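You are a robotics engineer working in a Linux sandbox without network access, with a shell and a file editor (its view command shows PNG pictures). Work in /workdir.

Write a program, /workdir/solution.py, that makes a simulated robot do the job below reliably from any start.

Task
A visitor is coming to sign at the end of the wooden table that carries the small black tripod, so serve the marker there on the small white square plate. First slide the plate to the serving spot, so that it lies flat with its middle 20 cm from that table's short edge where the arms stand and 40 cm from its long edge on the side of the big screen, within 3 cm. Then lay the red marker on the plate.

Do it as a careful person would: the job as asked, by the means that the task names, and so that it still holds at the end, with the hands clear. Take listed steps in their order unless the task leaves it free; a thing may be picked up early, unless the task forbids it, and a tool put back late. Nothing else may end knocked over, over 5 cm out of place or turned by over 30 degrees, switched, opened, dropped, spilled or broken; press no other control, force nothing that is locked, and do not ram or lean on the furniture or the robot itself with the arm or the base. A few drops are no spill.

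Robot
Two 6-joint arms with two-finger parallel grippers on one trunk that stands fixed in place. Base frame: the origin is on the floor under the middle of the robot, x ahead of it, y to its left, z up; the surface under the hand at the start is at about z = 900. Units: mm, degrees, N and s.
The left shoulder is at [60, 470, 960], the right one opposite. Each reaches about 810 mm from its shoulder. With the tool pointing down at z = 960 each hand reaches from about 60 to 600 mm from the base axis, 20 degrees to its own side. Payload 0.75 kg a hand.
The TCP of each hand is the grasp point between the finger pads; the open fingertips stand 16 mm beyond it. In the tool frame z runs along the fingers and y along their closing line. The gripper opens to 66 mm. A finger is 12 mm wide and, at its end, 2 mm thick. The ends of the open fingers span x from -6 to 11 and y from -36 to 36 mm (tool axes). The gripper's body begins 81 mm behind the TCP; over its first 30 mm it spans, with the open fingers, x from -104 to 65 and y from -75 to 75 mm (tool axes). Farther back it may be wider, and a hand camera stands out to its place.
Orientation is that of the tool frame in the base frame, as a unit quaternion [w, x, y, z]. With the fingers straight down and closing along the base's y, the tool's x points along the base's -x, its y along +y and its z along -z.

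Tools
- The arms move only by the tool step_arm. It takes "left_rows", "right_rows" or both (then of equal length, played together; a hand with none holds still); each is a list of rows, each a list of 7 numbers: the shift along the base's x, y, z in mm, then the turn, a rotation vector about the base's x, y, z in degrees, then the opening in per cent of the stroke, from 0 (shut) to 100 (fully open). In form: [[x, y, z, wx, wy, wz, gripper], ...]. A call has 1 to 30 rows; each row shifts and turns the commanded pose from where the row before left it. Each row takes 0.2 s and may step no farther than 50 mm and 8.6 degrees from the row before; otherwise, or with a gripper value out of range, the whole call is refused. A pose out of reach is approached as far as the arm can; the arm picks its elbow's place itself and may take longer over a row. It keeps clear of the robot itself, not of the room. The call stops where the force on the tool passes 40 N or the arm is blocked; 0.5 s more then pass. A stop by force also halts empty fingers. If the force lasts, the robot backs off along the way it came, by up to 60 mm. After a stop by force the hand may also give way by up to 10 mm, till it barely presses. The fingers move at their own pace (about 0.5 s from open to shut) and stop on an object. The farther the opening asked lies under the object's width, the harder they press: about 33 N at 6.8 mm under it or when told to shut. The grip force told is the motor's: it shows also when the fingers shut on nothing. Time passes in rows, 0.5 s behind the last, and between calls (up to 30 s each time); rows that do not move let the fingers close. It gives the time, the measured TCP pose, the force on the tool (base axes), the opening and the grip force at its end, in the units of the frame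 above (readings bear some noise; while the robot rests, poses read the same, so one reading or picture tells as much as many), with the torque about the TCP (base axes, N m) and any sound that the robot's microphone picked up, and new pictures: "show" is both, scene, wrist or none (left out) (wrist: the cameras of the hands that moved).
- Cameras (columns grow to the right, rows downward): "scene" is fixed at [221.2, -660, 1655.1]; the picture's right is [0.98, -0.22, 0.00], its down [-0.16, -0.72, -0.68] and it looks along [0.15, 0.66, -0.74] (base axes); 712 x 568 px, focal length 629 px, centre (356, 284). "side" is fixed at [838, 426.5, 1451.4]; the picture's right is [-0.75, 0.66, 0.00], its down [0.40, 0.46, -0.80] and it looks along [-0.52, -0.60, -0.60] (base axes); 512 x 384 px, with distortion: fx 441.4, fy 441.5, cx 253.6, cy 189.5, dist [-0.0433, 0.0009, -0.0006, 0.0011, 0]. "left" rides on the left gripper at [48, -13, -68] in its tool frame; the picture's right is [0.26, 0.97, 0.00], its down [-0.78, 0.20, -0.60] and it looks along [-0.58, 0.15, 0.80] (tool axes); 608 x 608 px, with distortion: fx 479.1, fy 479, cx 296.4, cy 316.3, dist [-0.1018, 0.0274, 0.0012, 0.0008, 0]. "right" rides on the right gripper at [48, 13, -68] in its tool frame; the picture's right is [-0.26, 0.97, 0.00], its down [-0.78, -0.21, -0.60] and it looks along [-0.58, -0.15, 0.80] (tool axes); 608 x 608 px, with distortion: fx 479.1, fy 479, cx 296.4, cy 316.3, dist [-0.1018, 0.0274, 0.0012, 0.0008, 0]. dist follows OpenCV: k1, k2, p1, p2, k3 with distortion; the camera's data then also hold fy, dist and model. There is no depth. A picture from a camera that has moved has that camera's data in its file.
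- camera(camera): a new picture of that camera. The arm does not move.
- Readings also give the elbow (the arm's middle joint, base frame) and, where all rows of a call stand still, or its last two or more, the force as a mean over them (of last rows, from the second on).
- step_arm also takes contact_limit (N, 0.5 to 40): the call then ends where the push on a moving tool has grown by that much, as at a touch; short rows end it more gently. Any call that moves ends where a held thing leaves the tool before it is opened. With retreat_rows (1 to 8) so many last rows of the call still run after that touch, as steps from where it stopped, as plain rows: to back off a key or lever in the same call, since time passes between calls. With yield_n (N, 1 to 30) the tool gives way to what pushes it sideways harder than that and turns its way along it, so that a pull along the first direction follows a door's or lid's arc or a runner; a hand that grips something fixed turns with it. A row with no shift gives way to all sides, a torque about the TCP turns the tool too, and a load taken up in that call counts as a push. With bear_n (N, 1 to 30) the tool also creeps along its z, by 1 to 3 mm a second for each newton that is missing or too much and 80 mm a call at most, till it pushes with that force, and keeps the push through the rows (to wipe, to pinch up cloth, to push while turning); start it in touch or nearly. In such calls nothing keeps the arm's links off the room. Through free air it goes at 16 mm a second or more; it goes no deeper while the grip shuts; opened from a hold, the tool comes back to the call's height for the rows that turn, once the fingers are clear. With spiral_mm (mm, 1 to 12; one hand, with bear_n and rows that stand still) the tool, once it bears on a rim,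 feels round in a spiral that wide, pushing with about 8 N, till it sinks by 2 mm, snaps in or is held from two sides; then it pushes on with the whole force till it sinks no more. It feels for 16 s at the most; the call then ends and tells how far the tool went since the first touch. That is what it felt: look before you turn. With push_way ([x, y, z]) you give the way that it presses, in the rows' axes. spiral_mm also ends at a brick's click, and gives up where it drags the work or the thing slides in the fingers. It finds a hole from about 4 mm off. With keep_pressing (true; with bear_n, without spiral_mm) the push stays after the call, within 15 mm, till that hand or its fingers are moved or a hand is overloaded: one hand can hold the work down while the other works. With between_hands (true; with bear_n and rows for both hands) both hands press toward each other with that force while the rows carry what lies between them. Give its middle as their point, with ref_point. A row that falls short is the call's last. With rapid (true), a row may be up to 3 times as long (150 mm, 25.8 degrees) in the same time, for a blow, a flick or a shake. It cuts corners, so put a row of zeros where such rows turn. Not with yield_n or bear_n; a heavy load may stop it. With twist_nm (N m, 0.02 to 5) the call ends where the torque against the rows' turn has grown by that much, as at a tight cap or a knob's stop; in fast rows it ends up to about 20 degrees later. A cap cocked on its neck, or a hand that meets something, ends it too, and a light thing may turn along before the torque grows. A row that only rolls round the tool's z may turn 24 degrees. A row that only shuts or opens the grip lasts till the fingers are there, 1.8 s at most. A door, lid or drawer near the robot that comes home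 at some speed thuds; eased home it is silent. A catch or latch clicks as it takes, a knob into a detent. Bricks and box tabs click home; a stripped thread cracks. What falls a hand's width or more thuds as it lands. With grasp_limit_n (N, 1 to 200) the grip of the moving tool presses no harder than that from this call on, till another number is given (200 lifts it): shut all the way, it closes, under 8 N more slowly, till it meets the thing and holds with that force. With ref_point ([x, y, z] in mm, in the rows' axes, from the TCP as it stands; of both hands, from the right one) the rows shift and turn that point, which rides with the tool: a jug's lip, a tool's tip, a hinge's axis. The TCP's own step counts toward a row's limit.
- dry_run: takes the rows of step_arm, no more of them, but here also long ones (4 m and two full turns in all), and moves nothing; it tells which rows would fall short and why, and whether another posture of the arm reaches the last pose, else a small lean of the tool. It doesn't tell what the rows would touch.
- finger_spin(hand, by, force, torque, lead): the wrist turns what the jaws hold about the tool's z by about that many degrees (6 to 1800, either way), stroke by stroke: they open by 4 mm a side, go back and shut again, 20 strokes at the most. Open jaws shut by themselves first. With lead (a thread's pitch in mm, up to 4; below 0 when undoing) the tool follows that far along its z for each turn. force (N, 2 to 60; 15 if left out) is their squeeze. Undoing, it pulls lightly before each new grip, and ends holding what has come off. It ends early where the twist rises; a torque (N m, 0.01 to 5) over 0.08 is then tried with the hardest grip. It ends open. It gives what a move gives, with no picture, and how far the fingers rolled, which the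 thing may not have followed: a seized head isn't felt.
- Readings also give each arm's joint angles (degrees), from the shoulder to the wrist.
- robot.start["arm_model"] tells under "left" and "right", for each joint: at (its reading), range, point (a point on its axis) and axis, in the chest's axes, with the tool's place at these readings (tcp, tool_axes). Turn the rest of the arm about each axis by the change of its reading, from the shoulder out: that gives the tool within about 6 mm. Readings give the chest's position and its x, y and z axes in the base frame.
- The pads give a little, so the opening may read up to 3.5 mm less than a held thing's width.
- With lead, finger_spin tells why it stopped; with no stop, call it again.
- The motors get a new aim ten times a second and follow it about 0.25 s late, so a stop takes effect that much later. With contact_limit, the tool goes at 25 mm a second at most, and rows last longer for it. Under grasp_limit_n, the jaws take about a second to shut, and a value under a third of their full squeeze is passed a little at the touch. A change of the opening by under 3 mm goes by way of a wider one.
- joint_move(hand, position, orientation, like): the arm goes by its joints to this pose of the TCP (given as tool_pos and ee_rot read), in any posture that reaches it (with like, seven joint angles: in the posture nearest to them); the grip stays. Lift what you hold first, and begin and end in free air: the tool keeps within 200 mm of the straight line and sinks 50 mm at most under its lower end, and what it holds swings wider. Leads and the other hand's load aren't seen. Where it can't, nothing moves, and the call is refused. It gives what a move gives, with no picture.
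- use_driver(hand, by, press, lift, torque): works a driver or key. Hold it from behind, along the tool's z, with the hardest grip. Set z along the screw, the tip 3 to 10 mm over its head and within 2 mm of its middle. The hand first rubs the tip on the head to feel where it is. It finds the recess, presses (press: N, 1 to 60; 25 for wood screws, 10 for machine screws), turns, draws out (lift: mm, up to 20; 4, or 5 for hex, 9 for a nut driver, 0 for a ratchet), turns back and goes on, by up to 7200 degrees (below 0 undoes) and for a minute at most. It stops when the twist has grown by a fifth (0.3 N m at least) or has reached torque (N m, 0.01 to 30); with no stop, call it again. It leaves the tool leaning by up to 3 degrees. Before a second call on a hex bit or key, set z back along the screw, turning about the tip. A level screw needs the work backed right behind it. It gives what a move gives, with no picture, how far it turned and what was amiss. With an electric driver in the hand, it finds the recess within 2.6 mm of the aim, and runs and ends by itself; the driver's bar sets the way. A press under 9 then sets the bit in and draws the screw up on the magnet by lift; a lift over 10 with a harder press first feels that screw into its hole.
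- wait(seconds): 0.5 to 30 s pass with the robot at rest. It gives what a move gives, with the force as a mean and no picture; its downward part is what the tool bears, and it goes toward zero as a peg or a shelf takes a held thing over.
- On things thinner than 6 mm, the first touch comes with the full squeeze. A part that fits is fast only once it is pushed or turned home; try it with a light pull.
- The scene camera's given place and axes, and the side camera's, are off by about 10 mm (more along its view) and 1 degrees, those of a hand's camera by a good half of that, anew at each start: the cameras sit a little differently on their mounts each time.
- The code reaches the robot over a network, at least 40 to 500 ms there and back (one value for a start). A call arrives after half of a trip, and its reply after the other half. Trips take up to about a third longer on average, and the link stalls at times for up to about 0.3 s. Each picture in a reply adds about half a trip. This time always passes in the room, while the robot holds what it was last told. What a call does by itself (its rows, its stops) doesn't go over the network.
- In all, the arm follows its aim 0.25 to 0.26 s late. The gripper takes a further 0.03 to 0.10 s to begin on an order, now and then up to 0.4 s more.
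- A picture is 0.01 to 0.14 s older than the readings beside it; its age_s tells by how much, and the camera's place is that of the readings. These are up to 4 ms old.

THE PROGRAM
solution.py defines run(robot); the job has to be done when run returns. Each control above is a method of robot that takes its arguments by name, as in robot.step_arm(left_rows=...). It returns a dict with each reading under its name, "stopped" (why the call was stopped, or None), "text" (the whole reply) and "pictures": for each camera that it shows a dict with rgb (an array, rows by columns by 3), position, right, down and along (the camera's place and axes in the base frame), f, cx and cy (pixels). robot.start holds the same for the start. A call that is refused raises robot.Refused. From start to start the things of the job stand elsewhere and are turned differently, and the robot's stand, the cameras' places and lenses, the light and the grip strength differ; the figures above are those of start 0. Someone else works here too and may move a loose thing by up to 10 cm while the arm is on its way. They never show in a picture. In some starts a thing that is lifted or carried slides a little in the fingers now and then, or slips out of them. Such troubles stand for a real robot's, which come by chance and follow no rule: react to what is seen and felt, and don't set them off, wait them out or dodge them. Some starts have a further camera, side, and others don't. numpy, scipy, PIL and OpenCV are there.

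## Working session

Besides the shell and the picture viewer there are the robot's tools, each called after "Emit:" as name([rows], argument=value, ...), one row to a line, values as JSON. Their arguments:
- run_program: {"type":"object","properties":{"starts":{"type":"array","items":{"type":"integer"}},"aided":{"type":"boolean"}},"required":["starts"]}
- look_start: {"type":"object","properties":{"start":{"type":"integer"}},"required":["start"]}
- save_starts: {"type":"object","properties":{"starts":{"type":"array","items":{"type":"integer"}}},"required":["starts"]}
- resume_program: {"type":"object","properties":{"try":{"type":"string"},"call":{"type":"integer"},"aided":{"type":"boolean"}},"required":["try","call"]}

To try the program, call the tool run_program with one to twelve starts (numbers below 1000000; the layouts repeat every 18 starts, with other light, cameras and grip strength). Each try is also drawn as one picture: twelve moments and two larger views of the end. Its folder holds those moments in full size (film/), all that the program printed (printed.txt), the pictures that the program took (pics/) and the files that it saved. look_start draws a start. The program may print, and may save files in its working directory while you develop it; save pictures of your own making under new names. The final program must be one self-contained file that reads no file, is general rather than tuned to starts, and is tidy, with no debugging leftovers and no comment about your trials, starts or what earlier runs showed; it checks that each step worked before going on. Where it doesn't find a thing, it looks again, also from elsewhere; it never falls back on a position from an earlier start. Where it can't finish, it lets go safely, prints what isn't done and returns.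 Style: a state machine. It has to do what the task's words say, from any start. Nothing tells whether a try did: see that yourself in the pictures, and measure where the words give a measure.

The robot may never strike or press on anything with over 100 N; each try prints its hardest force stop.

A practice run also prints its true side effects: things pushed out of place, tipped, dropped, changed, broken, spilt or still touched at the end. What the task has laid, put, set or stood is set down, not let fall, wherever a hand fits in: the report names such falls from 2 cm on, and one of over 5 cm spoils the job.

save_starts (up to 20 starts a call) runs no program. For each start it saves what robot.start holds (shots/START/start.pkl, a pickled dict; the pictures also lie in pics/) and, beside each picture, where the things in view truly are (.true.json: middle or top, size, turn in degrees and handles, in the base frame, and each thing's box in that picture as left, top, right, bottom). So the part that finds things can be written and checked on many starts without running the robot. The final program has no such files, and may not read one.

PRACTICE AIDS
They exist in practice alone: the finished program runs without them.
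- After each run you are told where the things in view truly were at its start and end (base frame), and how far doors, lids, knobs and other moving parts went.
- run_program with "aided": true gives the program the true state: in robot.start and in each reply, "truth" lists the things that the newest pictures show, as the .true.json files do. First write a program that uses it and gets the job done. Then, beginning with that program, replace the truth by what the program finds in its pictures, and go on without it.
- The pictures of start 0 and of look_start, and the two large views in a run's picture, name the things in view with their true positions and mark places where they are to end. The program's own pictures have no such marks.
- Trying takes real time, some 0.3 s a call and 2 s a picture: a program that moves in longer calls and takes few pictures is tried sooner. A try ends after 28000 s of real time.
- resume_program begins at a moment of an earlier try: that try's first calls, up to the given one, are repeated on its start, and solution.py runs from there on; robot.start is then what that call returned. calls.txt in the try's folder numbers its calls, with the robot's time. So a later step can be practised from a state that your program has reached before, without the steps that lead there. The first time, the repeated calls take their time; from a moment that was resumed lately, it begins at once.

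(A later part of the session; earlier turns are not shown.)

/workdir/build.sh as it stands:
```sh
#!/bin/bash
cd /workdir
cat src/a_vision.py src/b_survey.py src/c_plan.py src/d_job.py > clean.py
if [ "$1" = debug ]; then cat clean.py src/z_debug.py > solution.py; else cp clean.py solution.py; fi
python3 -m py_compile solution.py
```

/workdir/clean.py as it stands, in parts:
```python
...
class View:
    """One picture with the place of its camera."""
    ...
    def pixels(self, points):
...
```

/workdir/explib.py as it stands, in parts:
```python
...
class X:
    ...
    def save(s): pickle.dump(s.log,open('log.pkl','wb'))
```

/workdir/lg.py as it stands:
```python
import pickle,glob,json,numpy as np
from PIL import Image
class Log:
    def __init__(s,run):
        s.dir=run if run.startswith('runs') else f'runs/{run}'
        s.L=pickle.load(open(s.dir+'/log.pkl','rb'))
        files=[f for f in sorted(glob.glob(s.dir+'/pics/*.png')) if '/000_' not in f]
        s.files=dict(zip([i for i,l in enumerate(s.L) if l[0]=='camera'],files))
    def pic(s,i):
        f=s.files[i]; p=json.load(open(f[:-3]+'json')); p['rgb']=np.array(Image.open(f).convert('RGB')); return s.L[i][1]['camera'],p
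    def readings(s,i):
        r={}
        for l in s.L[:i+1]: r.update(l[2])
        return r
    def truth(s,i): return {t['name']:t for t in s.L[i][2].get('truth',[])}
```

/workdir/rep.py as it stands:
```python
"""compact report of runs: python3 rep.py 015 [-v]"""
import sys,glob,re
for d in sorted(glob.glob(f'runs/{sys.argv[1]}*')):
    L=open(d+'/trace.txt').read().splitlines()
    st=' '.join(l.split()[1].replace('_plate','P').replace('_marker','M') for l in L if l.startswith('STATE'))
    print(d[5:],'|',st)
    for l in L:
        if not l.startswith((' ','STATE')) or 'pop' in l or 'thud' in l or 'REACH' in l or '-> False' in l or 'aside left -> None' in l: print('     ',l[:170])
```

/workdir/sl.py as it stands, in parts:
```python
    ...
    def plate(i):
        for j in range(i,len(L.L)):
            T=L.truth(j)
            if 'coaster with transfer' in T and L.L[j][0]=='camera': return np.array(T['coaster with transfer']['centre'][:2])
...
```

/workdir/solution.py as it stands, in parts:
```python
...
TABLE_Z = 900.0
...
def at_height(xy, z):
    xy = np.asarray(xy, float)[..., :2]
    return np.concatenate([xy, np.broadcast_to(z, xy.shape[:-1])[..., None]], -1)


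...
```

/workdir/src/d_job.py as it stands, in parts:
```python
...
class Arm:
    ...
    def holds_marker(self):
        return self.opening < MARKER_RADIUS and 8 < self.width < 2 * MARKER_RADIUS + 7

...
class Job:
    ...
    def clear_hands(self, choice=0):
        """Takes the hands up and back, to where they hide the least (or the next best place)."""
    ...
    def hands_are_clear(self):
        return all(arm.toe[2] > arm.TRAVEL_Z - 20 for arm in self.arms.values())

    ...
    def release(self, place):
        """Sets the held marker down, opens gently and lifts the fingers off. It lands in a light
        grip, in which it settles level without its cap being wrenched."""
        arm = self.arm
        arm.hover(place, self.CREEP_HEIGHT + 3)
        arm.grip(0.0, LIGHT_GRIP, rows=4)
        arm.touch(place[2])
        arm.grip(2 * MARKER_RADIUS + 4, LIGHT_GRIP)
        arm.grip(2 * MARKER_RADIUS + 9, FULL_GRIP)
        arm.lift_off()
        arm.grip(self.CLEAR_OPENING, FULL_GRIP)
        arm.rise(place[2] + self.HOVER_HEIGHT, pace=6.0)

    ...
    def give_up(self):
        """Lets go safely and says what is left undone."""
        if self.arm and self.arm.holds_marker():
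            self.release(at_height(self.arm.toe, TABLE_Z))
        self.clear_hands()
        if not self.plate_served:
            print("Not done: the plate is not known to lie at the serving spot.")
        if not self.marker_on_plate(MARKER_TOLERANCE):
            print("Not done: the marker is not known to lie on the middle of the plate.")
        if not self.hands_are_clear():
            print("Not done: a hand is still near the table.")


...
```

```bash
cd /workdir; python3 rep.py 026 | grep -v Done; python3 off.py 026 2>/dev/null | cut -c1-150; grep -v "find_\|mount\|'side'\|'right'}" runs/026_start113/trace.txt | awk '/STATE grasp/,0' | cut -c1-118 | head -110
```

```text
026_start113 | survey look reachP look reachP slideP look reachM graspM carryM layM put_back look reachP slideP look reachM graspM carryM layM look finish
           over_plate right -> False
026_start120 | survey look reachP slideP look reachM graspM carryM layM look finish
026_start130 | survey look reachP slideP look reachM graspM carryM layM look finish
026_start135 | survey look reachP slideP look reachM graspM carryM layM look finish
026_start139 | survey look reachP slideP look reachM graspM carryM layM look finish
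026_start142 | survey look reachP slideP look reachM graspM carryM layM look finish
026_start143 | survey look reachP slideP look reachM graspM carryM layM look finish
026_start144 | survey look reachP look reachP slideP look reachM graspM carryM layM look finish
           over_plate right -> False
026_start145 | survey look reachP slideP look reachM graspM carryM put_back look reachM graspM carryM layM look finish
      The left arm was stopped: stopped in row 7 (left hand): the held thing left the tool; the commanded pose is now the measured one
026_start29 | survey look reachP look reachP slideP look reachM graspM carryM layM look finish
           over_plate right -> False
026_start113 l 36 toe-mid (4, 0) plan (9, -5) handcam [(-4, -1), (-5, 0), (-6, 0)] | rigid err (-2, 2) now (136, 218) drag 0
026_start113 l 36 toe-mid (8, 1) plan (11, -4) handcam [(-4, -2), (-6, 0), (-6, 0)] | rigid err (-1, 2) now (7, 6) drag 3
026_start120 l 36 toe-mid (4, -10) plan (5, 4) handcam [(-9, -5), (-11, -4), (-8, -4)] | rigid err (-4, -7) now (-3, -13) drag 0
026_start130 l 33 toe-mid (1, -2) plan (-4, -2) handcam [(8, -9), (8, -4), (6, -5)] | rigid err (-3, 7) now (0, 3) drag 1
026_start135 l 39 toe-mid (0, 1) plan (5, -2) handcam [(-9, 5), (-10, 3), (-11, 3)] | rigid err (6, -7) now (13, -8) drag 4
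026_start139 l 39 toe-mid (-4, -1) plan (7, -3) handcam [(-21, 2), (-20, 3), (-21, 3)] | rigid err (5, -11) now (12, -8) drag 4
026_start142 l 24 toe-mid (6, 3) plan (-2, 3) handcam [(21, -1), (15, 0), (14, -1)] | rigid err (0, 6) now (-2, 5) drag 4
026_start143 l 24 toe-mid (-1, -1) plan (-1, 7) handcam [(-1, 0), (-3, -1), (-3, -1)] | rigid err (0, -1) now (-5, -5) drag 0
026_start144 l 36 toe-mid (11, -2) plan (10, 0) handcam [(2, -6), (0, -3), (0, -4)] | rigid err (-4, 9) now (-2, 5) drag 3
026_start145 l 36 toe-mid (8, 1) plan (6, 1) handcam [(2, 1), (-4, -2), (-3, -3)] | rigid err (-1, 8) now (1, 7) drag 2
026_start29 l 48 toe-mid (-6, 0) plan (1, -1) handcam [(0, 0), (6, 1), (-4, 4)] | rigid err (8, -8) now (8, -1) drag 3
[ 7.04215757 31.39297265] [ 12.23998139 257.03292687]
STATE grasp_marker
  60 t=114.7 l n=4 d=[0. 0. 0.] g=0  -> toe=[602.3 129.1 900.1] F=[-6.  4.  4.] w=13.3  
STATE carry_marker
     plan_carry  -> [(([602.3, 129.1, 930. ]), -8.888940794923286), (([579.8,  90.1, 930. ]), (-17.383558908895008)), 
  61 t=117.4 l n=6 d=[ 1. -1. 28.] g=0  -> toe=[602.2 131.3 900.5] F=[ 5. -6. -3.] w=13.3  
  62 t=118.9 l n=3 d=[ 1. -0. 11.] g=0  -> toe=[603.4 131.5 903.6] F=[ 9. -7. -6.] w=13.3  
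  63 t=120.4 l n=3 d=[ 1. -0. 11.] g=0  -> toe=[603.8 131.  915.1] F=[ 9. -7. -5.] w=13.3  
  64 t=122.5 l n=6 d=[-1.  1. 18.] g=0  -> toe=[604.3 131.8 931. ] F=[-1.  1. -9.] w=13.3  
  65 t=125.3 l n=9 d=[-25. -44. -27.] g=0  -> toe=[578.7  90.3 931.8] F=[-17.  15.  -3.] w=13.3  
  66 t=127.8 l n=8 d=[-22. -39.  -2.] g=0  -> toe=[558.   52.9 931.4] F=[-17.  16.  -2.] w=13.3  
  67 t=130.9 l n=11 d=[-49. -55.  -1.] g=0  -> toe=[509.5  -3.7 930.1] F=[-12.  13.  -1.] w=13.3  
  68 t=134.1 l n=11 d=[-50. -51.  -1.] g=0  -> toe=[459.5 -54.4 929.7] F=[-15.  20.  -3.] w=13.3  
STATE lay_marker
  69 camera {'camera': 'scene'} P=[435.0, -68.0, 903.0]/-19 M=[461.0, -54.0, 930.0]/-150
STATE put_back
  71 t=141.3 l n=24 d=[145. 186.   3.] g=0  -> toe=[600.9 127.1 931.4] F=[-20.  15.  -3.] w=13.3  
  72 t=143.6 l n=7 d=[ -2.   3. -24.] g=0  -> toe=[601.2 130.1 914.5] F=[ 4. -3.  8.] w=13.2  
  73 t=145.3 l n=4 d=[0. 0. 0.] g=0  -> toe=[601.5 130.2 912.6] F=[-1.  0.  4.] w=13.4  
  74 t=147.8 l n=8 d=[0. 0. 0.] g=0 B -> toe=[602.2 130.4 904.7] F=[ 2. -3.  9.] w=13.4  
  75 t=150.3 l n=8 d=[0. 0. 0.] g=0 B -> toe=[602.5 130.5 904.4] F=[-6.  4.  6.] w=13.4  
  76 t=152.2 l n=2 d=[0. 0. 0.] g=29  -> toe=[601.9 131.  904.5] F=[-14.  11.  -4.] w=19.3  
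  77 t=154.5 l n=2 d=[0. 0. 0.] g=36  -> toe=[602.4 131.2 904.8] F=[2. 0. 1.] w=24.4  
  78 t=156.7 l n=6 d=[ 1. -1. 28.] g=36  -> toe=[601.2 130.5 904.5] F=[10. -8. -2.] w=24.4  
  79 t=158.2 l n=3 d=[ 0. -0. 11.] g=36  -> toe=[601.1 130.6 906.8] F=[10. -8. -5.] w=24.4  
  80 t=159.7 l n=3 d=[ 0. -0. 11.] g=36  -> toe=[602.  130.2 917.2] F=[ 1. -2. -7.] w=24.4  
  81 t=161.2 l n=2 d=[0. 0. 0.] g=55  -> toe=[602.5 130.3 918.4] F=[ 8. -6. -4.] w=35.8  
  82 t=163.5 l n=7 d=[-1.  0. 17.] g=55  -> toe=[601.9 130.7 935.1] F=[-3.  2. -9.] w=35.8  
STATE look
  83 t=166.0 l n=8 d=[-22.  17.  64.] g=55  -> toe=[ 582.9  144.6 1000. ] F=[ 6. -4. -7.] w=35.8  
  84 t=170.0 l n=15 d=[-254.  138.   44.] g=100  -> toe=[ 323.   286.8 1072.4] F=[12. -9.  4.] w=65.6  
  85 camera {'camera': 'scene'} P=[435.0, -68.0, 903.0]/-19 M=[604.0, 131.0, 907.0]/-97
  87 camera {'camera': 'left'} P=[435.0, -68.0, 903.0]/-19 M=[604.0, 131.0, 907.0]/-97
STATE reach_plate
     plan_slide  -> Slide(hold=Hold(hand='right', heading=46.54040822867993, lean=21, opening=0.0), route=[([441., -74
  89 t=178.7 r n=11 d=[ 80. 175. -69.] g=100  -> toe=[ 402.4 -115.8  998. ] F=[-10. -13.  -4.] w=66.2  
  91 t=182.5 r n=11 d=[ 23.  35. -62.] g=0  -> toe=[425.4 -81.4 935.5] F=[-13. -14.  -2.] w=0.0  
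     over_plate right -> True
  93 t=185.6 r n=8 d=[  0.   1. -25.] g=0  -> toe=[427.1 -77.  915.4] F=[2. 1. 6.] w=0.0  
  94 t=188.1 r n=8 d=[0. 0. 0.] g=0 B -> toe=[427.3 -76.7 906.5] F=[3. 3. 7.] w=0.0  
  95 t=190.6 r n=8 d=[0. 0. 0.] g=0 B -> toe=[427.9 -76.  903.8] F=[-2. -2.  5.] w=0.0  
  96 t=193.2 r n=8 d=[0. 0. 0.] g=0 B -> toe=[428.5 -75.4 903.6] F=[ 1. -1.  5.] w=0.0  
     over_plate right -> True
STATE slide_plate
  98 t=195.7 r n=5 d=[ 7. 11.  0.] g=0 B -> toe=[435.6 -67.3 903.1] F=[-14. -16.   8.] w=0.0  
     over_plate right -> True
  100 camera {'camera': 'scene'} P=[442.0, -59.0, 903.0]/-19 M=[604.0, 131.0, 907.0]/-97
  102 t=199.5 r n=4 d=[ 6. 10.  0.] g=0 B -> toe=[442.4 -58.  903.3] F=[-13. -16.   7.] w=0.0  
     over_plate right -> True
  104 camera {'camera': 'scene'} P=[449.0, -50.0, 903.0]/-19 M=[604.0, 131.0, 907.0]/-97
  106 t=203.7 r n=6 d=[ 1.  1. 25.] g=0  -> toe=[442.1 -57.  903.5] F=[6. 7. 2.] w=0.0  
  107 t=205.2 r n=3 d=[ 0.  0. 10.] g=0  -> toe=[441.7 -56.9 903.7] F=[-1.  0. -7.] w=0.0  
  108 t=206.8 r n=3 d=[ 0.  0. 10.] g=0  -> toe=[441.6 -56.2 911.5] F=[ 9.  8. -5.] w=0.0  
  109 t=209.5 r n=9 d=[ 1.  1. 29.] g=0  -> toe=[441.2 -53.3 940. ] F=[-1. -2. -8.] w=0.0  
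STATE look
  110 t=211.8 r n=7 d=[-3. -2. 60.] g=0  -> toe=[ 442.   -54.5 1000.2] F=[-1. -2. -9.] w=0.0  
  111 t=215.4 r n=13 d=[-116. -233.   46.] g=100  -> toe=[ 322.6 -287.8 1070.3] F=[12.  8.  5.] w=65.7  
  112 camera {'camera': 'scene'} P=[450.0, -50.0, 903.0]/-19 M=[604.0, 131.0, 907.0]/-97
  114 camera {'camera': 'left'} P=[450.0, -50.0, 903.0]/-19 M=[604.0, 131.0, 907.0]/-97
STATE reach_marker
     plan_pick  -> Pick(hold=Hold(hand='left', heading=-12.383930369137829, lean=36, opening=54.0), toe=([607. , 126.7
  116 t=224.9 l n=13 d=[ 201. -144.  -80.] g=82  -> toe=[527.5 142.3 990.9] F=[-13.  12.  -3.] w=53.4  
  117 camera {'camera': 'left'} P=[450.0, -50.0, 903.0]/-19 M=[604.0, 131.0, 907.0]/-97
  118 t=228.7 l n=11 d=[ 67.  -8. -47.] g=82  -> toe=[591.8 132.7 942.3] F=[-18.  12.  -2.] w=53.4  
  119 camera {'camera': 'left'} P=[450.0, -50.0, 903.0]/-19 M=[604.0, 131.0, 907.0]/-97
  120 t=231.5 l n=6 d=[  6.  -0. -11.] g=82  -> toe=[597.7 133.  931.8] F=[-19.  14.  -2.] w=53.4  
  121 camera {'camera': 'left'} P=[450.0, -50.0, 903.0]/-19 M=[604.0, 131.0, 907.0]/-97
  122 t=234.6 l n=8 d=[  3.   1. -28.] g=82  -> toe=[602.9 132.6 909.4] F=[ 1. -2.  5.] w=53.4  
  123 t=237.1 l n=8 d=[0. 0. 0.] g=82 B -> toe=[603.  132.6 900.1] F=[-0. -2. 11.] w=53.6  
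  124 t=239.6 l n=8 d=[0. 0. 0.] g=82 B -> toe=[603.1 132.3 900.1] F=[ 3. -4. 12.] w=53.7  
  125 camera {'camera': 'left'} P=[450.0, -50.0, 903.0]/-19 M=[604.0, 131.0, 907.0]/-97
     marker_aside left -> -0.7632947976878627
  126 camera {'camera': 'scene'} P=[450.0, -50.0, 903.0]/-19 M=[604.0, 131.0, 907.0]/-97
STATE grasp_marker
  128 t=246.1 l n=4 d=[0. 0. 0.] g=0  -> toe=[604.2 132.3 900. ] F=[-4.  1.  7.] w=13.1  
STATE carry_marker
     plan_carry  -> [(([604.2, 132.3, 930. ]), -12.383930369137829), (([581.7,  93.3, 930. ]), (-20.091248796068964)),
  129 t=248.6 l n=6 d=[ 1. -1. 28.] g=0  -> toe=[604.1 132.7 900.4] F=[ 4. -2. -4.] w=13.0  
  130 t=250.1 l n=3 d=[ 1. -0. 11.] g=0  -> toe=[604.  132.8 901.6] F=[ 8. -6. -6.] w=13.0  
  131 t=251.6 l n=3 d=[ 1. -0. 11.] g=0  -> toe=[604.8 132.3 913.5] F=[ 8. -6. -6.] w=13.0  
  132 t=254.0 l n=7 d=[ 1. -1. 20.] g=0  -> toe=[606.6 130.5 936.5] F=[-4.  2. -8.] w=13.0  
  133 t=256.5 l n=8 d=[-28. -37. -39.] g=0  -> toe=[580.9  96.  925.5] F=[ 2. -3.  6.] w=13.0  
  134 t=259.1 l n=8 d=[-20. -43.  11.] g=0  -> toe=[559.4  54.6 930.6] F=[-18.  16.  -2.] w=13.0  
  135 t=262.3 l n=11 d=[-47. -57.   0.] g=0  -> toe=[512.6  -3.4 931.4] F=[-11.  12.   2.] w=13.0  
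  136 t=265.4 l n=11 d=[-49. -54.  -3.] g=0  -> toe=[464.7 -57.  928.6] F=[-17.  22.  -4.] w=13.0  
STATE lay_marker
  137 camera {'camera': 'scene'} P=[450.0, -50.0, 903.0]/-19 M=[465.0, -55.0, 935.0]/-142
  139 camera {'camera': 'left'} P=[450.0, -50.0, 903.0]/-19 M=[465.0, -55.0, 935.0]/-142
     over_plate left -> True
  140 t=269.7 l n=6 d=[ -2.   1. -15.] g=0  -> toe=[463.6 -57.  918.3] F=[ 3. -3.  6.] w=13.0  
  141 t=271.4 l n=4 d=[0. 0. 0.] g=0  -> toe=[462.9 -57.1 914.5] F=[ 0. -0.  4.] w=13.5  
  142 t=273.9 l n=8 d=[0. 0. 0.] g=0 B -> toe=[463.9 -58.5 907. ] F=[ 1. -0.  6.] w=13.5  
  143 t=276.4 l n=8 d=[0. 0. 0.] g=0 B -> toe=[464.  -58.6 907. ] F=[ 2. -1.  7.] w=13.5  
  144 t=278.8 l n=2 d=[0. 0. 0.] g=29  -> toe=[464.  -58.5 907.2] F=[ 4. -5.  2.] w=18.7  
  145 t=280.7 l n=2 d=[0. 0. 0.] g=36  -> toe=[464.2 -58.4 907.3] F=[ 3. -3.  1.] w=23.5  
  146 t=282.8 l n=6 d=[ 1. -1. 29.] g=36  -> toe=[464.3 -58.5 907.2] F=[ 18. -24.   2.] w=23.5  
  147 t=284.3 l n=3 d=[ 0. -0. 12.] g=36  -> toe=[463.9 -57.9 909.1] F=[ 2.  0. -8.] w=23.6  
  148 t=285.8 l n=3 d=[ 0. -0. 12.] g=36  -> toe=[464.  -58.3 921.5] F=[ 4. -3. -7.] w=23.6  
  149 t=287.3 l n=2 d=[0. 0. 0.] g=55  -> toe=[464.5 -59.  923. ] F=[  9. -12.  -4.] w=35.5  
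  150 t=289.8 l n=8 d=[-8. 12. 11.] g=55  -> toe=[457.  -49.9 936.2] F=[ 12. -17.  -2.] w=35.5  
STATE look
  151 t=292.3 l n=8 d=[-18.  25.  63.] g=55  -> toe=[ 441.7  -27.9 1003.2] F=[ 16. -22.   3.] w=35.5  
  152 t=296.7 l n=16 d=[-113.  307.   48.] g=100  -> toe=[ 321.9  285.6 1075.2] F=[ 12. -10.   6.] w=65.7  
  153 camera {'camera': 'scene'} P=[448.0, -52.0, 903.0]/-20 M=[463.0, -58.0, 913.0]/-143
  155 camera {'camera': 'left'} P=[448.0, -52.0, 903.0]/-20 M=[463.0, -58.0, 913.0]/-143
STATE finish
Done: the plate lies 5 mm from the spot, the marker 9 mm from its middle.
```

```bash
cd /workdir; grep -v "mount\|'side'\|'right'}\|find_marker\|plate left" runs/026_start113/trace.txt | awk '/STATE slide_plate/{c++} c==1' | awk '/STATE grasp/{exit} 1' | cut -c1-118 | head -60; grep -v "find_\|mount\|'side'\|'right'}" runs/026_start145/trace.txt | awk '/STATE grasp/{c++} c==1' | cut -c1-130 | head -22
```

```text
STATE slide_plate
  30 t=61.4 r n=16 d=[-53.  62.   0.] g=0 B -> toe=[ 497.6 -123.   903.7] F=[17.  8.  8.] w=0.2  
     over_plate right -> True
  32 camera {'camera': 'scene'} P=[505.0, -115.0, 903.0]/-26 M=[606.0, 130.0, 907.0]/-74
     find_plate scene [ 512.2 -120.1] 65
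     find_plate side [ 512.2 -117.1] 65
  34 t=67.7 r n=17 d=[-57.  64.   0.] g=0 B -> toe=[439.9 -58.2 903.5] F=[ -7. -11.   5.] w=0.2  
     over_plate right -> True
  36 camera {'camera': 'scene'} P=[447.0, -50.0, 903.0]/-26 M=[606.0, 130.0, 907.0]/-74
     find_plate scene [453.4 -54.7] 65
     find_plate side [453.4 -54.7] 65
  38 t=71.9 r n=6 d=[ 1.  1. 25.] g=0  -> toe=[435.6 -53.8 903.8] F=[ 3.  2. -4.] w=0.2  
  39 t=73.4 r n=3 d=[ 0.  0. 10.] g=0  -> toe=[435.3 -53.4 907.2] F=[ 8.  9. -4.] w=0.2  
  40 t=75.0 r n=3 d=[ 0.  0. 10.] g=0  -> toe=[436.1 -52.9 916.5] F=[ 8.  7. -4.] w=0.2  
  41 t=77.5 r n=8 d=[1. 1. 2.] g=0  -> toe=[435.2 -50.9 939.4] F=[-15. -15.  -5.] w=0.2  
STATE look
  42 t=80.0 r n=8 d=[-1. -1. 83.] g=0  -> toe=[ 437.7  -49.8 1003.1] F=[-2. -4. -9.] w=0.2  
  43 t=83.5 r n=13 d=[-112. -236.   43.] g=100  -> toe=[ 322.1 -286.7 1068.1] F=[12. 10.  5.] w=66.2  
  44 camera {'camera': 'scene'} P=[446.0, -49.0, 903.0]/-26 M=[606.0, 130.0, 907.0]/-74
  46 camera {'camera': 'left'} P=[446.0, -49.0, 903.0]/-26 M=[606.0, 130.0, 907.0]/-74
     find_plate scene [453. -56.] 65
     find_plate side [453. -56.] 65
     find_plate right -> None
STATE reach_marker
     plan_pick  -> Pick(hold=Hold(hand='left', heading=-8.888940794923286, lean=36, opening=66.0), toe=([609.2, 125.4,
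  48 t=93.1 l n=13 d=[ 199. -152.  -71.] g=100  -> toe=[526.7 136.6 988.9] F=[-13.  13.  -3.] w=66.1  
  49 camera {'camera': 'left'} P=[446.0, -49.0, 903.0]/-26 M=[606.0, 130.0, 907.0]/-74
  50 t=96.8 l n=11 d=[ 69.  -3. -45.] g=100  -> toe=[593.9 131.1 943.9] F=[-19.  14.  -2.] w=66.1  
  51 camera {'camera': 'left'} P=[446.0, -49.0, 903.0]/-26 M=[606.0, 130.0, 907.0]/-74
  52 t=99.6 l n=6 d=[  6.   1. -12.] g=100  -> toe=[601.8 131.1 933.7] F=[-8.  5.  4.] w=66.1  
  53 camera {'camera': 'left'} P=[446.0, -49.0, 903.0]/-26 M=[606.0, 130.0, 907.0]/-74
  54 t=102.7 l n=8 d=[  0.   2. -30.] g=100  -> toe=[601.9 131.1 906.6] F=[ 1. -3.  6.] w=66.1  
  55 t=105.2 l n=8 d=[0. 0. 0.] g=100 B -> toe=[602.6 131.1 899.9] F=[-0. -1. 11.] w=65.4  
  56 t=107.8 l n=8 d=[0. 0. 0.] g=100 B -> toe=[602.5 131.2 900. ] F=[ 2. -3. 10.] w=65.4  
  57 camera {'camera': 'left'} P=[446.0, -49.0, 903.0]/-26 M=[606.0, 130.0, 907.0]/-74
     marker_aside left -> -2.7238095238095266
  58 camera {'camera': 'scene'} P=[446.0, -49.0, 903.0]/-26 M=[606.0, 130.0, 907.0]/-74
     find_plate scene [454. -55.] 65
     find_plate side [451. -55.] 65
STATE grasp_marker
  58 t=102.7 l n=4 d=[0. 0. 0.] g=0  -> toe=[654.9 177.6 901.9] F=[-8.  6.  2.] w=13.1  
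STATE carry_marker
     plan_carry  -> [(([654.9, 177.6, 930. ]), 0.7430695887335048), (([632.4, 138.6, 930. ]), (-8.127614483522017)), (([609.9,  99
  59 t=105.3 l n=6 d=[ 1. -1. 29.] g=0  -> toe=[654.5 177.2 904.6] F=[-5.  4. -7.] w=13.1  
  60 t=106.7 l n=3 d=[ 1. -0. 11.] g=0  -> toe=[655.9 175.9 910.2] F=[ 22. -15.  -2.] w=13.1  
  61 t=109.8 l n=7 d=[-9.  5. 15.] g=0  -> toe=[646.9 179.8 927.6] F=[ 8. -6.  3.] w=0.0  
The left arm was stopped: stopped in row 7 (left hand): the held thing left the tool; the commanded pose is now the measured one
STATE put_back
  62 t=111.2 l n=2 d=[0. 0. 0.] g=55  -> toe=[647.6 180.4 928. ] F=[-3.  2. -0.] w=36.3  
STATE look
  63 t=113.8 l n=9 d=[-33.  20.  80.] g=55  -> toe=[618.7 198.  994.9] F=[15. -9. -0.] w=36.3  
  64 t=117.9 l n=15 d=[-288.   83.   56.] g=100  -> toe=[ 323.4  287.2 1073.1] F=[12. -7.  6.] w=66.0  
  65 camera {'camera': 'scene'} P=[500.0, -2.0, 903.0]/-11 M=[653.0, 198.0, 907.0]/-89
  67 camera {'camera': 'left'} P=[500.0, -2.0, 903.0]/-11 M=[653.0, 198.0, 907.0]/-89
STATE reach_marker
     plan_pick  -> Pick(hold=Hold(hand='left', heading=0.7079294806419512, lean=36, opening=42.0), toe=([651.8, 198.9, 900. ]), la
  69 t=127.1 l n=14 d=[242. -88. -79.] g=64  -> toe=[566.6 197.7 995.4] F=[-14.  11.  -2.] w=42.0  
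  70 camera {'camera': 'left'} P=[500.0, -2.0, 903.0]/-11 M=[653.0, 198.0, 907.0]/-89
  71 t=130.9 l n=12 d=[ 76.   5. -52.] g=64  -> toe=[640.8 199.8 941.1] F=[-21.  12.  -4.] w=42.0  
  72 camera {'camera': 'left'} P=[500.0, -2.0, 903.0]/-11 M=[653.0, 198.0, 907.0]/-89
  73 t=133.2 l n=5 d=[ 5. -7. -9.] g=64  -> toe=[646.  194.5 932. ] F=[-12.   7.   0.] w=42.0  
```

```bash
cd /workdir; python3 - <<'E'
from lg import *
from clean import *
L=Log('026_start113')
im=Image.new('RGB',(1400,420))
for k,i in enumerate((69,70,137,138)):
    n,p=L.pic(i); v=View(n,p); u=v.pixels(np.array([455.,-55,925])); r=55 if n=='side' else 70
    im.paste(Image.fromarray(p['rgb']).crop((int(u[0]-r),int(u[1]-r*1.2),int(u[0]+r),int(u[1]+r*1.2))).resize((350,420),Image.LANCZOS),(350*k,0))
    T=L.truth(i); print(i,n,{a:(T[a]['centre'],{x:y for x,y in T[a].items() if x not in('centre','name','box')}) for a in ('red marker','marker cap') if a in T})
im.save('pics/t.png')
E
```

```text
69 scene {'red marker': ([461.0, -54.0, 930.0], {'size': [15.0, 15.0, 90.0], 'yaw': -150.0, 'tilt': 108, 'foot_top_z': [907.0, 953.0]}), 'marker cap': ([426.0, -8.0, 912.0], {'size': [16.0, 16.0, 30.0], 'yaw': -150.0, 'tilt': 108, 'foot_top_z': [897.0, 926.0]})}
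70 side {'red marker': ([461.0, -54.0, 930.0], {'size': [15.0, 15.0, 90.0], 'yaw': -150.0, 'tilt': 108, 'foot_top_z': [907.0, 953.0]}), 'marker cap': ([426.0, -8.0, 912.0], {'size': [16.0, 16.0, 30.0], 'yaw': -150.0, 'tilt': 108, 'foot_top_z': [897.0, 926.0]})}
137 scene {'red marker': ([465.0, -55.0, 935.0], {'size': [15.0, 15.0, 90.0], 'yaw': -142.0, 'tilt': 89, 'foot_top_z': [924.0, 945.0]}), 'marker cap': ([429.0, -7.0, 936.0], {'size': [16.0, 16.0, 30.0], 'yaw': -142.0, 'tilt': 89, 'foot_top_z': [925.0, 946.0]})}
138 side {'red marker': ([465.0, -55.0, 935.0], {'size': [15.0, 15.0, 90.0], 'yaw': -142.0, 'tilt': 89, 'foot_top_z': [924.0, 945.0]}), 'marker cap': ([429.0, -7.0, 936.0], {'size': [16.0, 16.0, 30.0], 'yaw': -142.0, 'tilt': 89, 'foot_top_z': [925.0, 947.0]})}
```

View /workdir/pics/t.png

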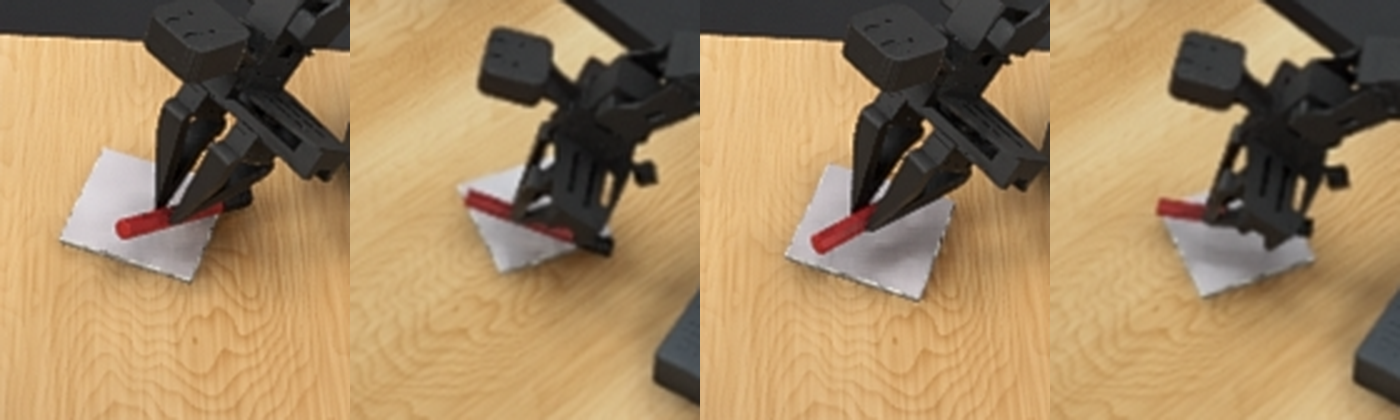

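```bash
cd /workdir; python3 - <<'E'
def sub(p,pairs):
    s=open(p).read()
    for a,b in pairs:
        assert s.count(a)==1,(a,s.count(a))
        s=s.replace(a,b)
    open(p,'w').write(s)
sub('src/d_job.py',[
('''        """Lets go safely and says what is left undone."""
        if self.arm and self.arm.holds_marker():
            self.release(at_height(self.arm.toe, TABLE_Z))
        self.clear_hands()
''','''        """Says what is left undone, and lets go safely."""
'''),
('''        if not self.hands_are_clear():
            print("Not done: a hand''','''        if self.arm and self.arm.holds_marker():
            self.release(at_height(self.arm.toe, TABLE_Z))
        self.clear_hands()
        if not self.hands_are_clear():
            print("Not done: a hand'''),
('''        """Sets the held marker down, opens gently and lifts the fingers off. It lands in a light
        grip, in which it settles level without its cap being wrenched."""''',
'''        """Sets the held marker down in a light grip, in which it settles level without its cap
        being wrenched. The fingers open wide only once they can no longer drag the plate."""'''),
])
E
./build.sh; python3 - <<'E'
import ast,re
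s=open('/workdir/solution.py').read(); t=ast.parse(s)
names=[n.name for n in ast.walk(t) if isinstance(n,(ast.FunctionDef,ast.ClassDef))]+[x.id for n in t.body if isinstance(n,ast.Assign) for x in ast.walk(n.targets[0]) if isinstance(x,ast.Name)]
print('used once:',[n for n in set(names) if len(re.findall(r'\b'+n+r'\b',s))<2], len(s.splitlines()))
print(re.findall(r'.*(?:truth|open\(|pickle|debug|trial).*',s))
E
sed -n '/^class Job/,$p' solution.py | sed -n '/# States/,$p' | sed -n '/def reach_plate/,$p'
```

```text
used once: [] 1097
[]
    def reach_plate(self):
        """Puts the shut fingertips on the plate's middle."""
        self.slide = plan_slide(self.clutter, self.plate, self.spot, self.slide_lean)
        if not self.slide:
            return self.search
        hold = self.slide.hold
        self.arm = arm = self.arms[hold.hand]
        aim, centre = attitude(hold.heading, hold.lean), self.plate.centre
        if not arm.travel(viewpoint(at_height(centre, PLATE_Z), aim), aim):
            return self.look
        seen = find_plate(arm.look(), around(centre, 150))
        if not seen or distance(seen.centre, centre) > 40:
            return self.look
        arm.opening = hold.opening
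        place = at_height(seen.centre, PLATE_Z)
        if (arm.hover(place, self.HOVER_HEIGHT) and over_plate(arm.look(), arm.toe)
                and arm.hover(place, self.CREEP_HEIGHT) and arm.touch(PLATE_Z)
                and over_plate(arm.look(), arm.toe)):
            return self.slide_plate
        return self.look

    def slide_plate(self):
        """Bears lightly on the plate and takes it along, correcting by what the cameras show."""
        arm, centre = self.arm, self.plate.centre
        _, corner, end = self.slide.route
        for place in (corner, end, end, end):
            length, offset = distance(place, centre), arm.toe[:2] - centre
            if length < 5:
                continue
            if not arm.bear(place - centre, rows=int(length / 6) + 3):
                break
            if not over_plate(arm.look(), arm.toe):
                self.slide_lean = max(self.slide.hold.lean - 6, 24)
                break
            felt, seen = arm.toe[:2] - offset, self.plate_near(place)
            centre = felt if seen is None or distance(seen, felt) > 30 else seen
        arm.rise(PLATE_Z + self.HOVER_HEIGHT, pace=6.0)
        return self.look

    def reach_marker(self):
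        """Brings the open fingers down on both sides of the barrel."""
        surface = PLATE_Z if self.marker_on_plate() else TABLE_Z
        self.pick = pick = plan_pick(self.clutter, self.marker, surface, self.goal, self.plate.yaw)
        if not pick:
            return self.search
        self.arm = arm = self.arms[pick.hold.hand]
        aim = attitude(pick.hold.heading, pick.hold.lean)
        arm.opening = pick.hold.opening
        if not arm.travel(viewpoint(pick.toe, aim), aim):
            return self.look
        place, along = pick.toe, direction(self.marker.yaw)
        for height in (self.VIEW_HEIGHT, self.HOVER_HEIGHT, self.CREEP_HEIGHT):
            seen = find_marker(arm.look(), around(self.marker.centre, 150), surface)
            if seen:
                if (distance(seen.centre, self.marker.centre) > 40
                        or abs(wrap(seen.yaw - self.marker.yaw, 180)) > 15):
                    return self.look
                # The hand camera looks along the marker, and judges that distance but roughly.
                shift = seen.centre - self.marker.centre
                place = pick.toe + at_height(shift - 0.5 * (shift @ along) * along, 0.0)
            elif height == self.VIEW_HEIGHT:
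                return self.look
            if not arm.hover(place, height):
                return self.look
        if not arm.touch(surface):
            return self.look
        aside = marker_aside(arm.look(), arm)
        if aside is None or abs(aside) > arm.width / 2 - MARKER_RADIUS or self.plate_has_moved():
            return self.look
        return self.grasp_marker

    def grasp_marker(self):
        """Shuts the fingers, and feels whether the barrel is between them."""
        arm = self.arm
        arm.grip(0.0, FIRM_GRIP, rows=4)
        self.pick = self.pick._replace(toe=at_height(arm.toe, self.pick.toe[2]))
        return self.carry_marker if arm.holds_marker() else self.put_back

    def carry_marker(self):
        """Carries it low, so that it could not fall far, until it hangs over its goal."""
        arm = self.arm
        (lifted, _), *route = plan_carry(self.clutter, self.marker, self.pick, self.goal)
        self.lay_place = at_height(route[-1][0], self.goal[2])
        if not (arm.rise(lifted[2]) and arm.holds_marker()):
            return self.put_back
        for place, heading in route:
            aim = attitude(heading, self.pick.hold.lean)
            if not (arm.move(place, aim, pace=12.0, within=12.0) and arm.holds_marker()):
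                return self.put_back
        return self.lay_marker

    def lay_marker(self):
        """Sets it down, if the plate is still under it."""
        arm = self.arm
        if self.plate_served and (self.plate_has_moved() or not over_plate(arm.look(), arm.toe)):
            return self.put_back
        self.release(self.lay_place)
        return self.look

    def put_back(self):
        """Sets the marker down where it lay, if it is still in the hand."""
        arm, (hold, place, _) = self.arm, self.pick
        if arm.holds_marker():
            arm.rise(place[2] + self.HOVER_HEIGHT)
            arm.move(place + self.HOVER_HEIGHT * UP, attitude(hold.heading, hold.lean), pace=12.0)
        if arm.holds_marker():
            self.release(place)
        else:
            arm.grip(self.CLEAR_OPENING, FULL_GRIP)
        return self.look

    def finish(self):
        centre = self.plate.centre
        print(f"Done: the plate lies {distance(centre, self.spot):.0f} mm from the spot, the "
              f"marker {distance(middle_of(self.marker), centre):.0f} mm from its middle.")

    def give_up(self):
        """Says what is left undone, and lets go safely."""
        if not self.plate_served:
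            print("Not done: the plate is not known to lie at the serving spot.")
        if not self.marker_on_plate(MARKER_TOLERANCE):
            print("Not done: the marker is not known to lie on the middle of the plate.")
        if self.arm and self.arm.holds_marker():
            self.release(at_height(self.arm.toe, TABLE_Z))
        self.clear_hands()
        if not self.hands_are_clear():
            print("Not done: a hand is still near the table.")


def run(robot):
    Job(robot).run()
```

Emit:
run_program(starts=[200,201,202,203,204,205,206,207,208,209,210,211])

```text
start 200: the program ran to its end; ended at 117 s after 82 calls; force stops 0; side effects: none; picture: runs/027_start200/film.png
truly, at the start (base frame, mm): coaster with transfer middle [413.0, -74.0, 903.0], turned -28.0 degrees; maple table top top [400.0, -110.0, 900.0], turned -90.0 degrees; red marker middle [606.0, 230.0, 907.0], turned -74.0 degrees; depth camera middle [404.0, 237.0, 919.0], turned -74.0 degrees; marker cap middle [548.0, 213.0, 907.0], turned -74.0 degrees; keypad ent key middle [604.0, 336.0, 921.0], slid to -0.0 (shut 0.0, open 4.0); keypad point key middle [605.0, 355.0, 921.0], slid to -0.0 (shut 0.0, open 4.0); keypad tab key middle [628.0, 335.0, 921.0], slid to -0.0 (shut 0.0, open 4.0); keypad zero key middle [605.0, 383.0, 921.0], slid to -0.0 (shut 0.0, open 4.0); keypad three key middle [628.0, 354.0, 921.0], slid to -0.0 (shut 0.0, open 4.0); keypad two key middle [629.0, 373.0, 921.0], slid to -0.0 (shut 0.0, open 4.0); keypad sum key middle [651.0, 335.0, 921.0], slid to -0.0 (shut 0.0, open 4.0); delivery slip middle [422.0, 522.0, 900.0], its own corners [[380.0, 622.0, 900.0], [405.0, 414.0, 901.0], [465.0, 421.0, 901.0], [439.0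, 630.0, 900.0]], 100% lying open; right key middle [606.0, 418.0, 921.0], slid to -0.0 (shut 0.0, open 4.0); keypad one key middle [629.0, 392.0, 921.0], slid to -0.0 (shut 0.0, open 4.0); keypad six key middle [652.0, 354.0, 921.0], slid to -0.0 (shut 0.0, open 4.0)
truly, at the end (base frame, mm): coaster with transfer middle [450.0, 45.0, 903.0], turned -28.0 degrees; maple table top top [400.0, -110.0, 900.0], turned -90.0 degrees; red marker middle [457.0, 40.0, 913.0], turned -146.0 degrees; depth camera middle [404.0, 237.0, 919.0], turned -74.0 degrees; marker cap middle [423.0, 90.0, 913.0], turned -146.0 degrees; delivery slip middle [422.0, 522.0, 900.0], its own corners [[380.0, 622.0, 900.0], [405.0, 414.0, 901.0], [465.0, 421.0, 901.0], [439.0, 630.0, 900.0]], 100% lying open; keypad ent key middle [604.0, 336.0, 921.0], slid to -0.0 (shut 0.0, open 4.0); keypad point key middle [605.0, 355.0, 921.0], slid to -0.0 (shut 0.0, open 4.0); keypad zero key middle [605.0, 383.0, 921.0], slid to -0.0 (shut 0.0, open 4.0); keypad tab key middle [628.0, 335.0, 921.0], slid to -0.0 (shut 0.0, open 4.0); keypad three key middle [628.0, 354.0, 921.0], slid to -0.0 (shut 0.0, open 4.0); right key middle [606.0, 418.0, 921.0], slid to -0.0 (shut 0.0, open 4.0); table tripod second leg middle [617.0, -161.0, 940.0], turned to -0.0 degrees (shut 0.0, open 48.0); keypad two key middle [629.0, 373.0, 921.0], slid to -0.0 (shut 0.0, open 4.0); keypad one key middle [629.0, 392.0, 921.0], slid to -0.0 (shut 0.0, open 4.0); keypad sum key middle [651.0, 335.0, 921.0], slid to -0.0 (shut 0.0, open 4.0)
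truly, parts that move: keypad ent key slides from 0 (shut) to 4 (open) mm: -0 at the start, -0 to -0 on the way, -0 at the end; keypad point key slides from 0 (shut) to 4 (open) mm: -0 at the start, -0 to -0 on the way, -0 at the end; keypad tab key slides from 0 (shut) to 4 (open) mm: -0 at the start, -0 to -0 on the way, -0 at the end; keypad zero key slides from 0 (shut) to 4 (open) mm: -0 at the start, -0 to -0 on the way, -0 at the end; keypad three key slides from 0 (shut) to 4 (open) mm: -0 at the start, -0 to -0 on the way, -0 at the end; keypad two key slides from 0 (shut) to 4 (open) mm: -0 at the start, -0 to -0 on the way, -0 at the end; keypad sum key slides from 0 (shut) to 4 (open) mm: -0 at the start, -0 to -0 on the way, -0 at the end; right key slides from 0 (shut) to 4 (open) mm: -0 at the start, -0 to -0 on the way, -0 at the end
Done: the plate lies 3 mm from the spot, the marker 1 mm from its middle.

start 201: the program ran to its end; ended at 137 s after 81 calls; force stops 0; side effects: none; picture: runs/027_start201/film.png
truly, at the start (base frame, mm): coaster with transfer middle [394.0, -179.0, 903.0], turned 136.0 degrees; maple table top top [450.0, -160.0, 900.0], turned -90.0 degrees; red marker middle [656.0, 180.0, 907.0], turned -74.0 degrees; depth camera middle [454.0, 187.0, 919.0], turned -74.0 degrees; marker cap middle [598.0, 163.0, 907.0], turned -74.0 degrees; keypad ent key middle [654.0, 286.0, 921.0], slid to -0.0 (shut 0.0, open 4.0); delivery slip middle [472.0, 472.0, 900.0], its own corners [[429.0, 573.0, 900.0], [455.0, 364.0, 901.0], [515.0, 371.0, 901.0], [489.0, 580.0, 900.0]], 100% lying open; keypad point key middle [655.0, 305.0, 921.0], slid to -0.0 (shut 0.0, open 4.0); keypad zero key middle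 [655.0, 334.0, 921.0], slid to -0.0 (shut 0.0, open 4.0); keypad tab key middle [678.0, 285.0, 921.0], slid to -0.0 (shut 0.0, open 4.0); keypad three key middle [678.0, 304.0, 921.0], slid to -0.0 (shut 0.0, open 4.0); keypad two key middle [679.0, 323.0, 921.0], slid to -0.0 (shut 0.0, open 4.0); right key middle [656.0, 368.0, 921.0], slid to -0.0 (shut 0.0, open 4.0); keypad sum key middle [701.0, 285.0, 921.0], slid to -0.0 (shut 0.0, open 4.0); keypad one key middle [679.0, 342.0, 921.0], slid to -0.0 (shut 0.0, open 4.0); table tripod second leg middle [667.0, -211.0, 940.0], turned to -0.0 degrees (shut 0.0, open 48.0)
truly, at the end (base frame, mm): coaster with transfer middle [495.0, -3.0, 903.0], turned 134.0 degrees; maple table top top [450.0, -160.0, 900.0], turned -90.0 degrees; red marker middle [503.0, -22.0, 913.0], turned -158.0 degrees; depth camera middle [454.0, 187.0, 919.0], turned -74.0 degrees; delivery slip middle [472.0, 472.0, 900.0], its own corners [[429.0, 573.0, 900.0], [455.0, 364.0, 901.0], [515.0, 371.0, 901.0], [489.0, 580.0, 900.0]], 100% lying open; marker cap middle [480.0, 34.0, 913.0], turned -158.0 degrees; keypad ent key middle [654.0, 286.0, 921.0], slid to -0.0 (shut 0.0, open 4.0); keypad point key middle [655.0, 305.0, 921.0], slid to -0.0 (shut 0.0, open 4.0); wireless keyboard middle [543.0, 520.0, 907.0], turned -87.0 degrees; keypad zero key middle [655.0, 334.0, 921.0], slid to -0.0 (shut 0.0, open 4.0); table tripod second leg middle [667.0, -211.0, 940.0], turned to -0.0 degrees (shut 0.0, open 48.0); right key middle [656.0, 368.0, 921.0], slid to -0.0 (shut 0.0, open 4.0); down key middle [657.0, 387.0, 921.0], slid to -0.0 (shut 0.0, open 4.0); keypad tab key middle [678.0, 285.0, 921.0], slid to -0.0 (shut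 0.0, open 4.0); keypad three key middle [678.0, 304.0, 921.0], slid to -0.0 (shut 0.0, open 4.0); keypad two key middle [679.0, 323.0, 921.0], slid to -0.0 (shut 0.0, open 4.0)
truly, parts that move: keypad ent key slides from 0 (shut) to 4 (open) mm: -0 at the start, -0 to -0 on the way, -0 at the end; keypad point key slides from 0 (shut) to 4 (open) mm: -0 at the start, -0 to -0 on the way, -0 at the end; keypad zero key slides from 0 (shut) to 4 (open) mm: -0 at the start, -0 to -0 on the way, -0 at the end; keypad tab key slides from 0 (shut) to 4 (open) mm: -0 at the start, -0 to -0 on the way, -0 at the end; keypad three key slides from 0 (shut) to 4 (open) mm: -0 at the start, -0 to -0 on the way, -0 at the end; keypad two key slides from 0 (shut) to 4 (open) mm: -0 at the start, -0 to -0 on the way, -0 at the end; right key slides from 0 (shut) to 4 (open) mm: -0 at the start, -0 to -0 on the way, -0 at the end; keypad sum key slides from 0 (shut) to 4 (open) mm: -0 at the start, -0 to -0 on the way, -0 at the end
Done: the plate lies 7 mm from the spot, the marker 10 mm from its middle.

start 202: the program ran to its end; ended at 129 s after 78 calls; force stops 0; side effects: none; picture: runs/027_start202/film.png
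truly, at the start (base frame, mm): coaster with transfer middle [330.0, -175.0, 903.0], turned 73.0 degrees; maple table top top [400.0, -210.0, 900.0], turned -90.0 degrees; red marker middle [606.0, 130.0, 907.0], turned -74.0 degrees; depth camera middle [404.0, 137.0, 919.0], turned -74.0 degrees; marker cap middle [548.0, 113.0, 907.0], turned -74.0 degrees; delivery slip middle [422.0, 422.0, 900.0], its own corners [[379.0, 523.0, 900.0], [405.0, 314.0, 901.0], [465.0, 321.0, 901.0], [439.0, 530.0, 900.0]], 100% lying open; keypad ent key middle [604.0, 236.0, 921.0], slid to -0.0 (shut 0.0, open 4.0); keypad point key middle [605.0, 255.0, 921.0], slid to -0.0 (shut 0.0, open 4.0); table tripod second leg middle [617.0, -261.0, 940.0], turned to -0.0 degrees (shut 0.0, open 48.0); keypad zero key middle [605.0, 284.0, 921.0], slid to -0.0 (shut 0.0, open 4.0); keypad tab key middle [628.0, 235.0, 921.0], slid to -0.0 (shut 0.0, open 4.0); keypad three key middle [628.0, 254.0, 921.0], slid to -0.0 (shut 0.0, open 4.0); right key middle [606.0, 318.0, 921.0], slid to -0.0 (shut 0.0, open 4.0); keypad two key middle [629.0, 273.0, 921.0], slid to -0.0 (shut 0.0, open 4.0); table tripod middle [677.0, -225.0, 1007.0], turned -90.0 degrees; table tripod first leg middle [669.0, -156.0, 940.0], turned to -0.0 degrees (shut 0.0, open 48.0)
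truly, at the end (base frame, mm): coaster with transfer middle [452.0, -48.0, 903.0], turned 73.0 degrees; maple table top top [400.0, -210.0, 900.0], turned -90.0 degrees; red marker middle [456.0, -52.0, 913.0], turned -140.0 degrees; depth camera middle [404.0, 137.0, 919.0], turned -74.0 degrees; delivery slip middle [422.0, 422.0, 900.0], its own corners [[379.0, 523.0, 900.0], [405.0, 314.0, 901.0], [465.0, 321.0, 901.0], [439.0, 530.0, 900.0]], 100% lying open; wireless keyboard middle [493.0, 470.0, 907.0], turned -87.0 degrees; keypad zero key middle [605.0, 284.0, 921.0], slid to -0.0 (shut 0.0, open 4.0); keypad point key middle [605.0, 255.0, 921.0], slid to -0.0 (shut 0.0, open 4.0); keypad ent key middle [604.0, 236.0, 921.0], slid to -0.0 (shut 0.0, open 4.0); right key middle [606.0, 318.0, 921.0], slid to -0.0 (shut 0.0, open 4.0); table tripod second leg middle [617.0, -261.0, 940.0], turned to -0.0 degrees (shut 0.0, open 48.0); down key middle [607.0, 337.0, 921.0], slid to -0.0 (shut 0.0, open 4.0); left key middle [607.0, 356.0, 921.0], slid to -0.0 (shut 0.0, open 4.0); right ctrl key middle [608.0, 387.0, 921.0], slid to -0.0 (shut 0.0, open 4.0); marker cap middle [417.0, -5.0, 913.0], turned -140.0 degrees; keypad two key middle [629.0, 273.0, 921.0], slid to -0.0 (shut 0.0, open 4.0)
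truly, parts that move: keypad ent key slides from 0 (shut) to 4 (open) mm: -0 at the start, -0 to -0 on the way, -0 at the end; keypad point key slides from 0 (shut) to 4 (open) mm: -0 at the start, -0 to -0 on the way, -0 at the end; table tripod second leg turns from 0 (shut) to 48 (open) degrees: -0 at the start, -0 to -0 on the way, -0 at the end; keypad zero key slides from 0 (shut) to 4 (open) mm: -0 at the start, -0 to -0 on the way, -0 at the end; keypad tab key slides from 0 (shut) to 4 (open) mm: -0 at the start, -0 to -0 on the way, -0 at the end; keypad three key slides from 0 (shut) to 4 (open) mm: -0 at the start, -0 to -0 on the way, -0 at the end; right key slides from 0 (shut) to 4 (open) mm: -0 at the start, -0 to -0 on the way, -0 at the end; keypad two key slides from 0 (shut) to 4 (open) mm: -0 at the start, -0 to -0 on the way, -0 at the end
Done: the plate lies 3 mm from the spot, the marker 5 mm from its middle.

start 203: the program ran to its end; ended at 147 s after 79 calls; force stops 0; side effects: none; picture: runs/027_start203/film.png
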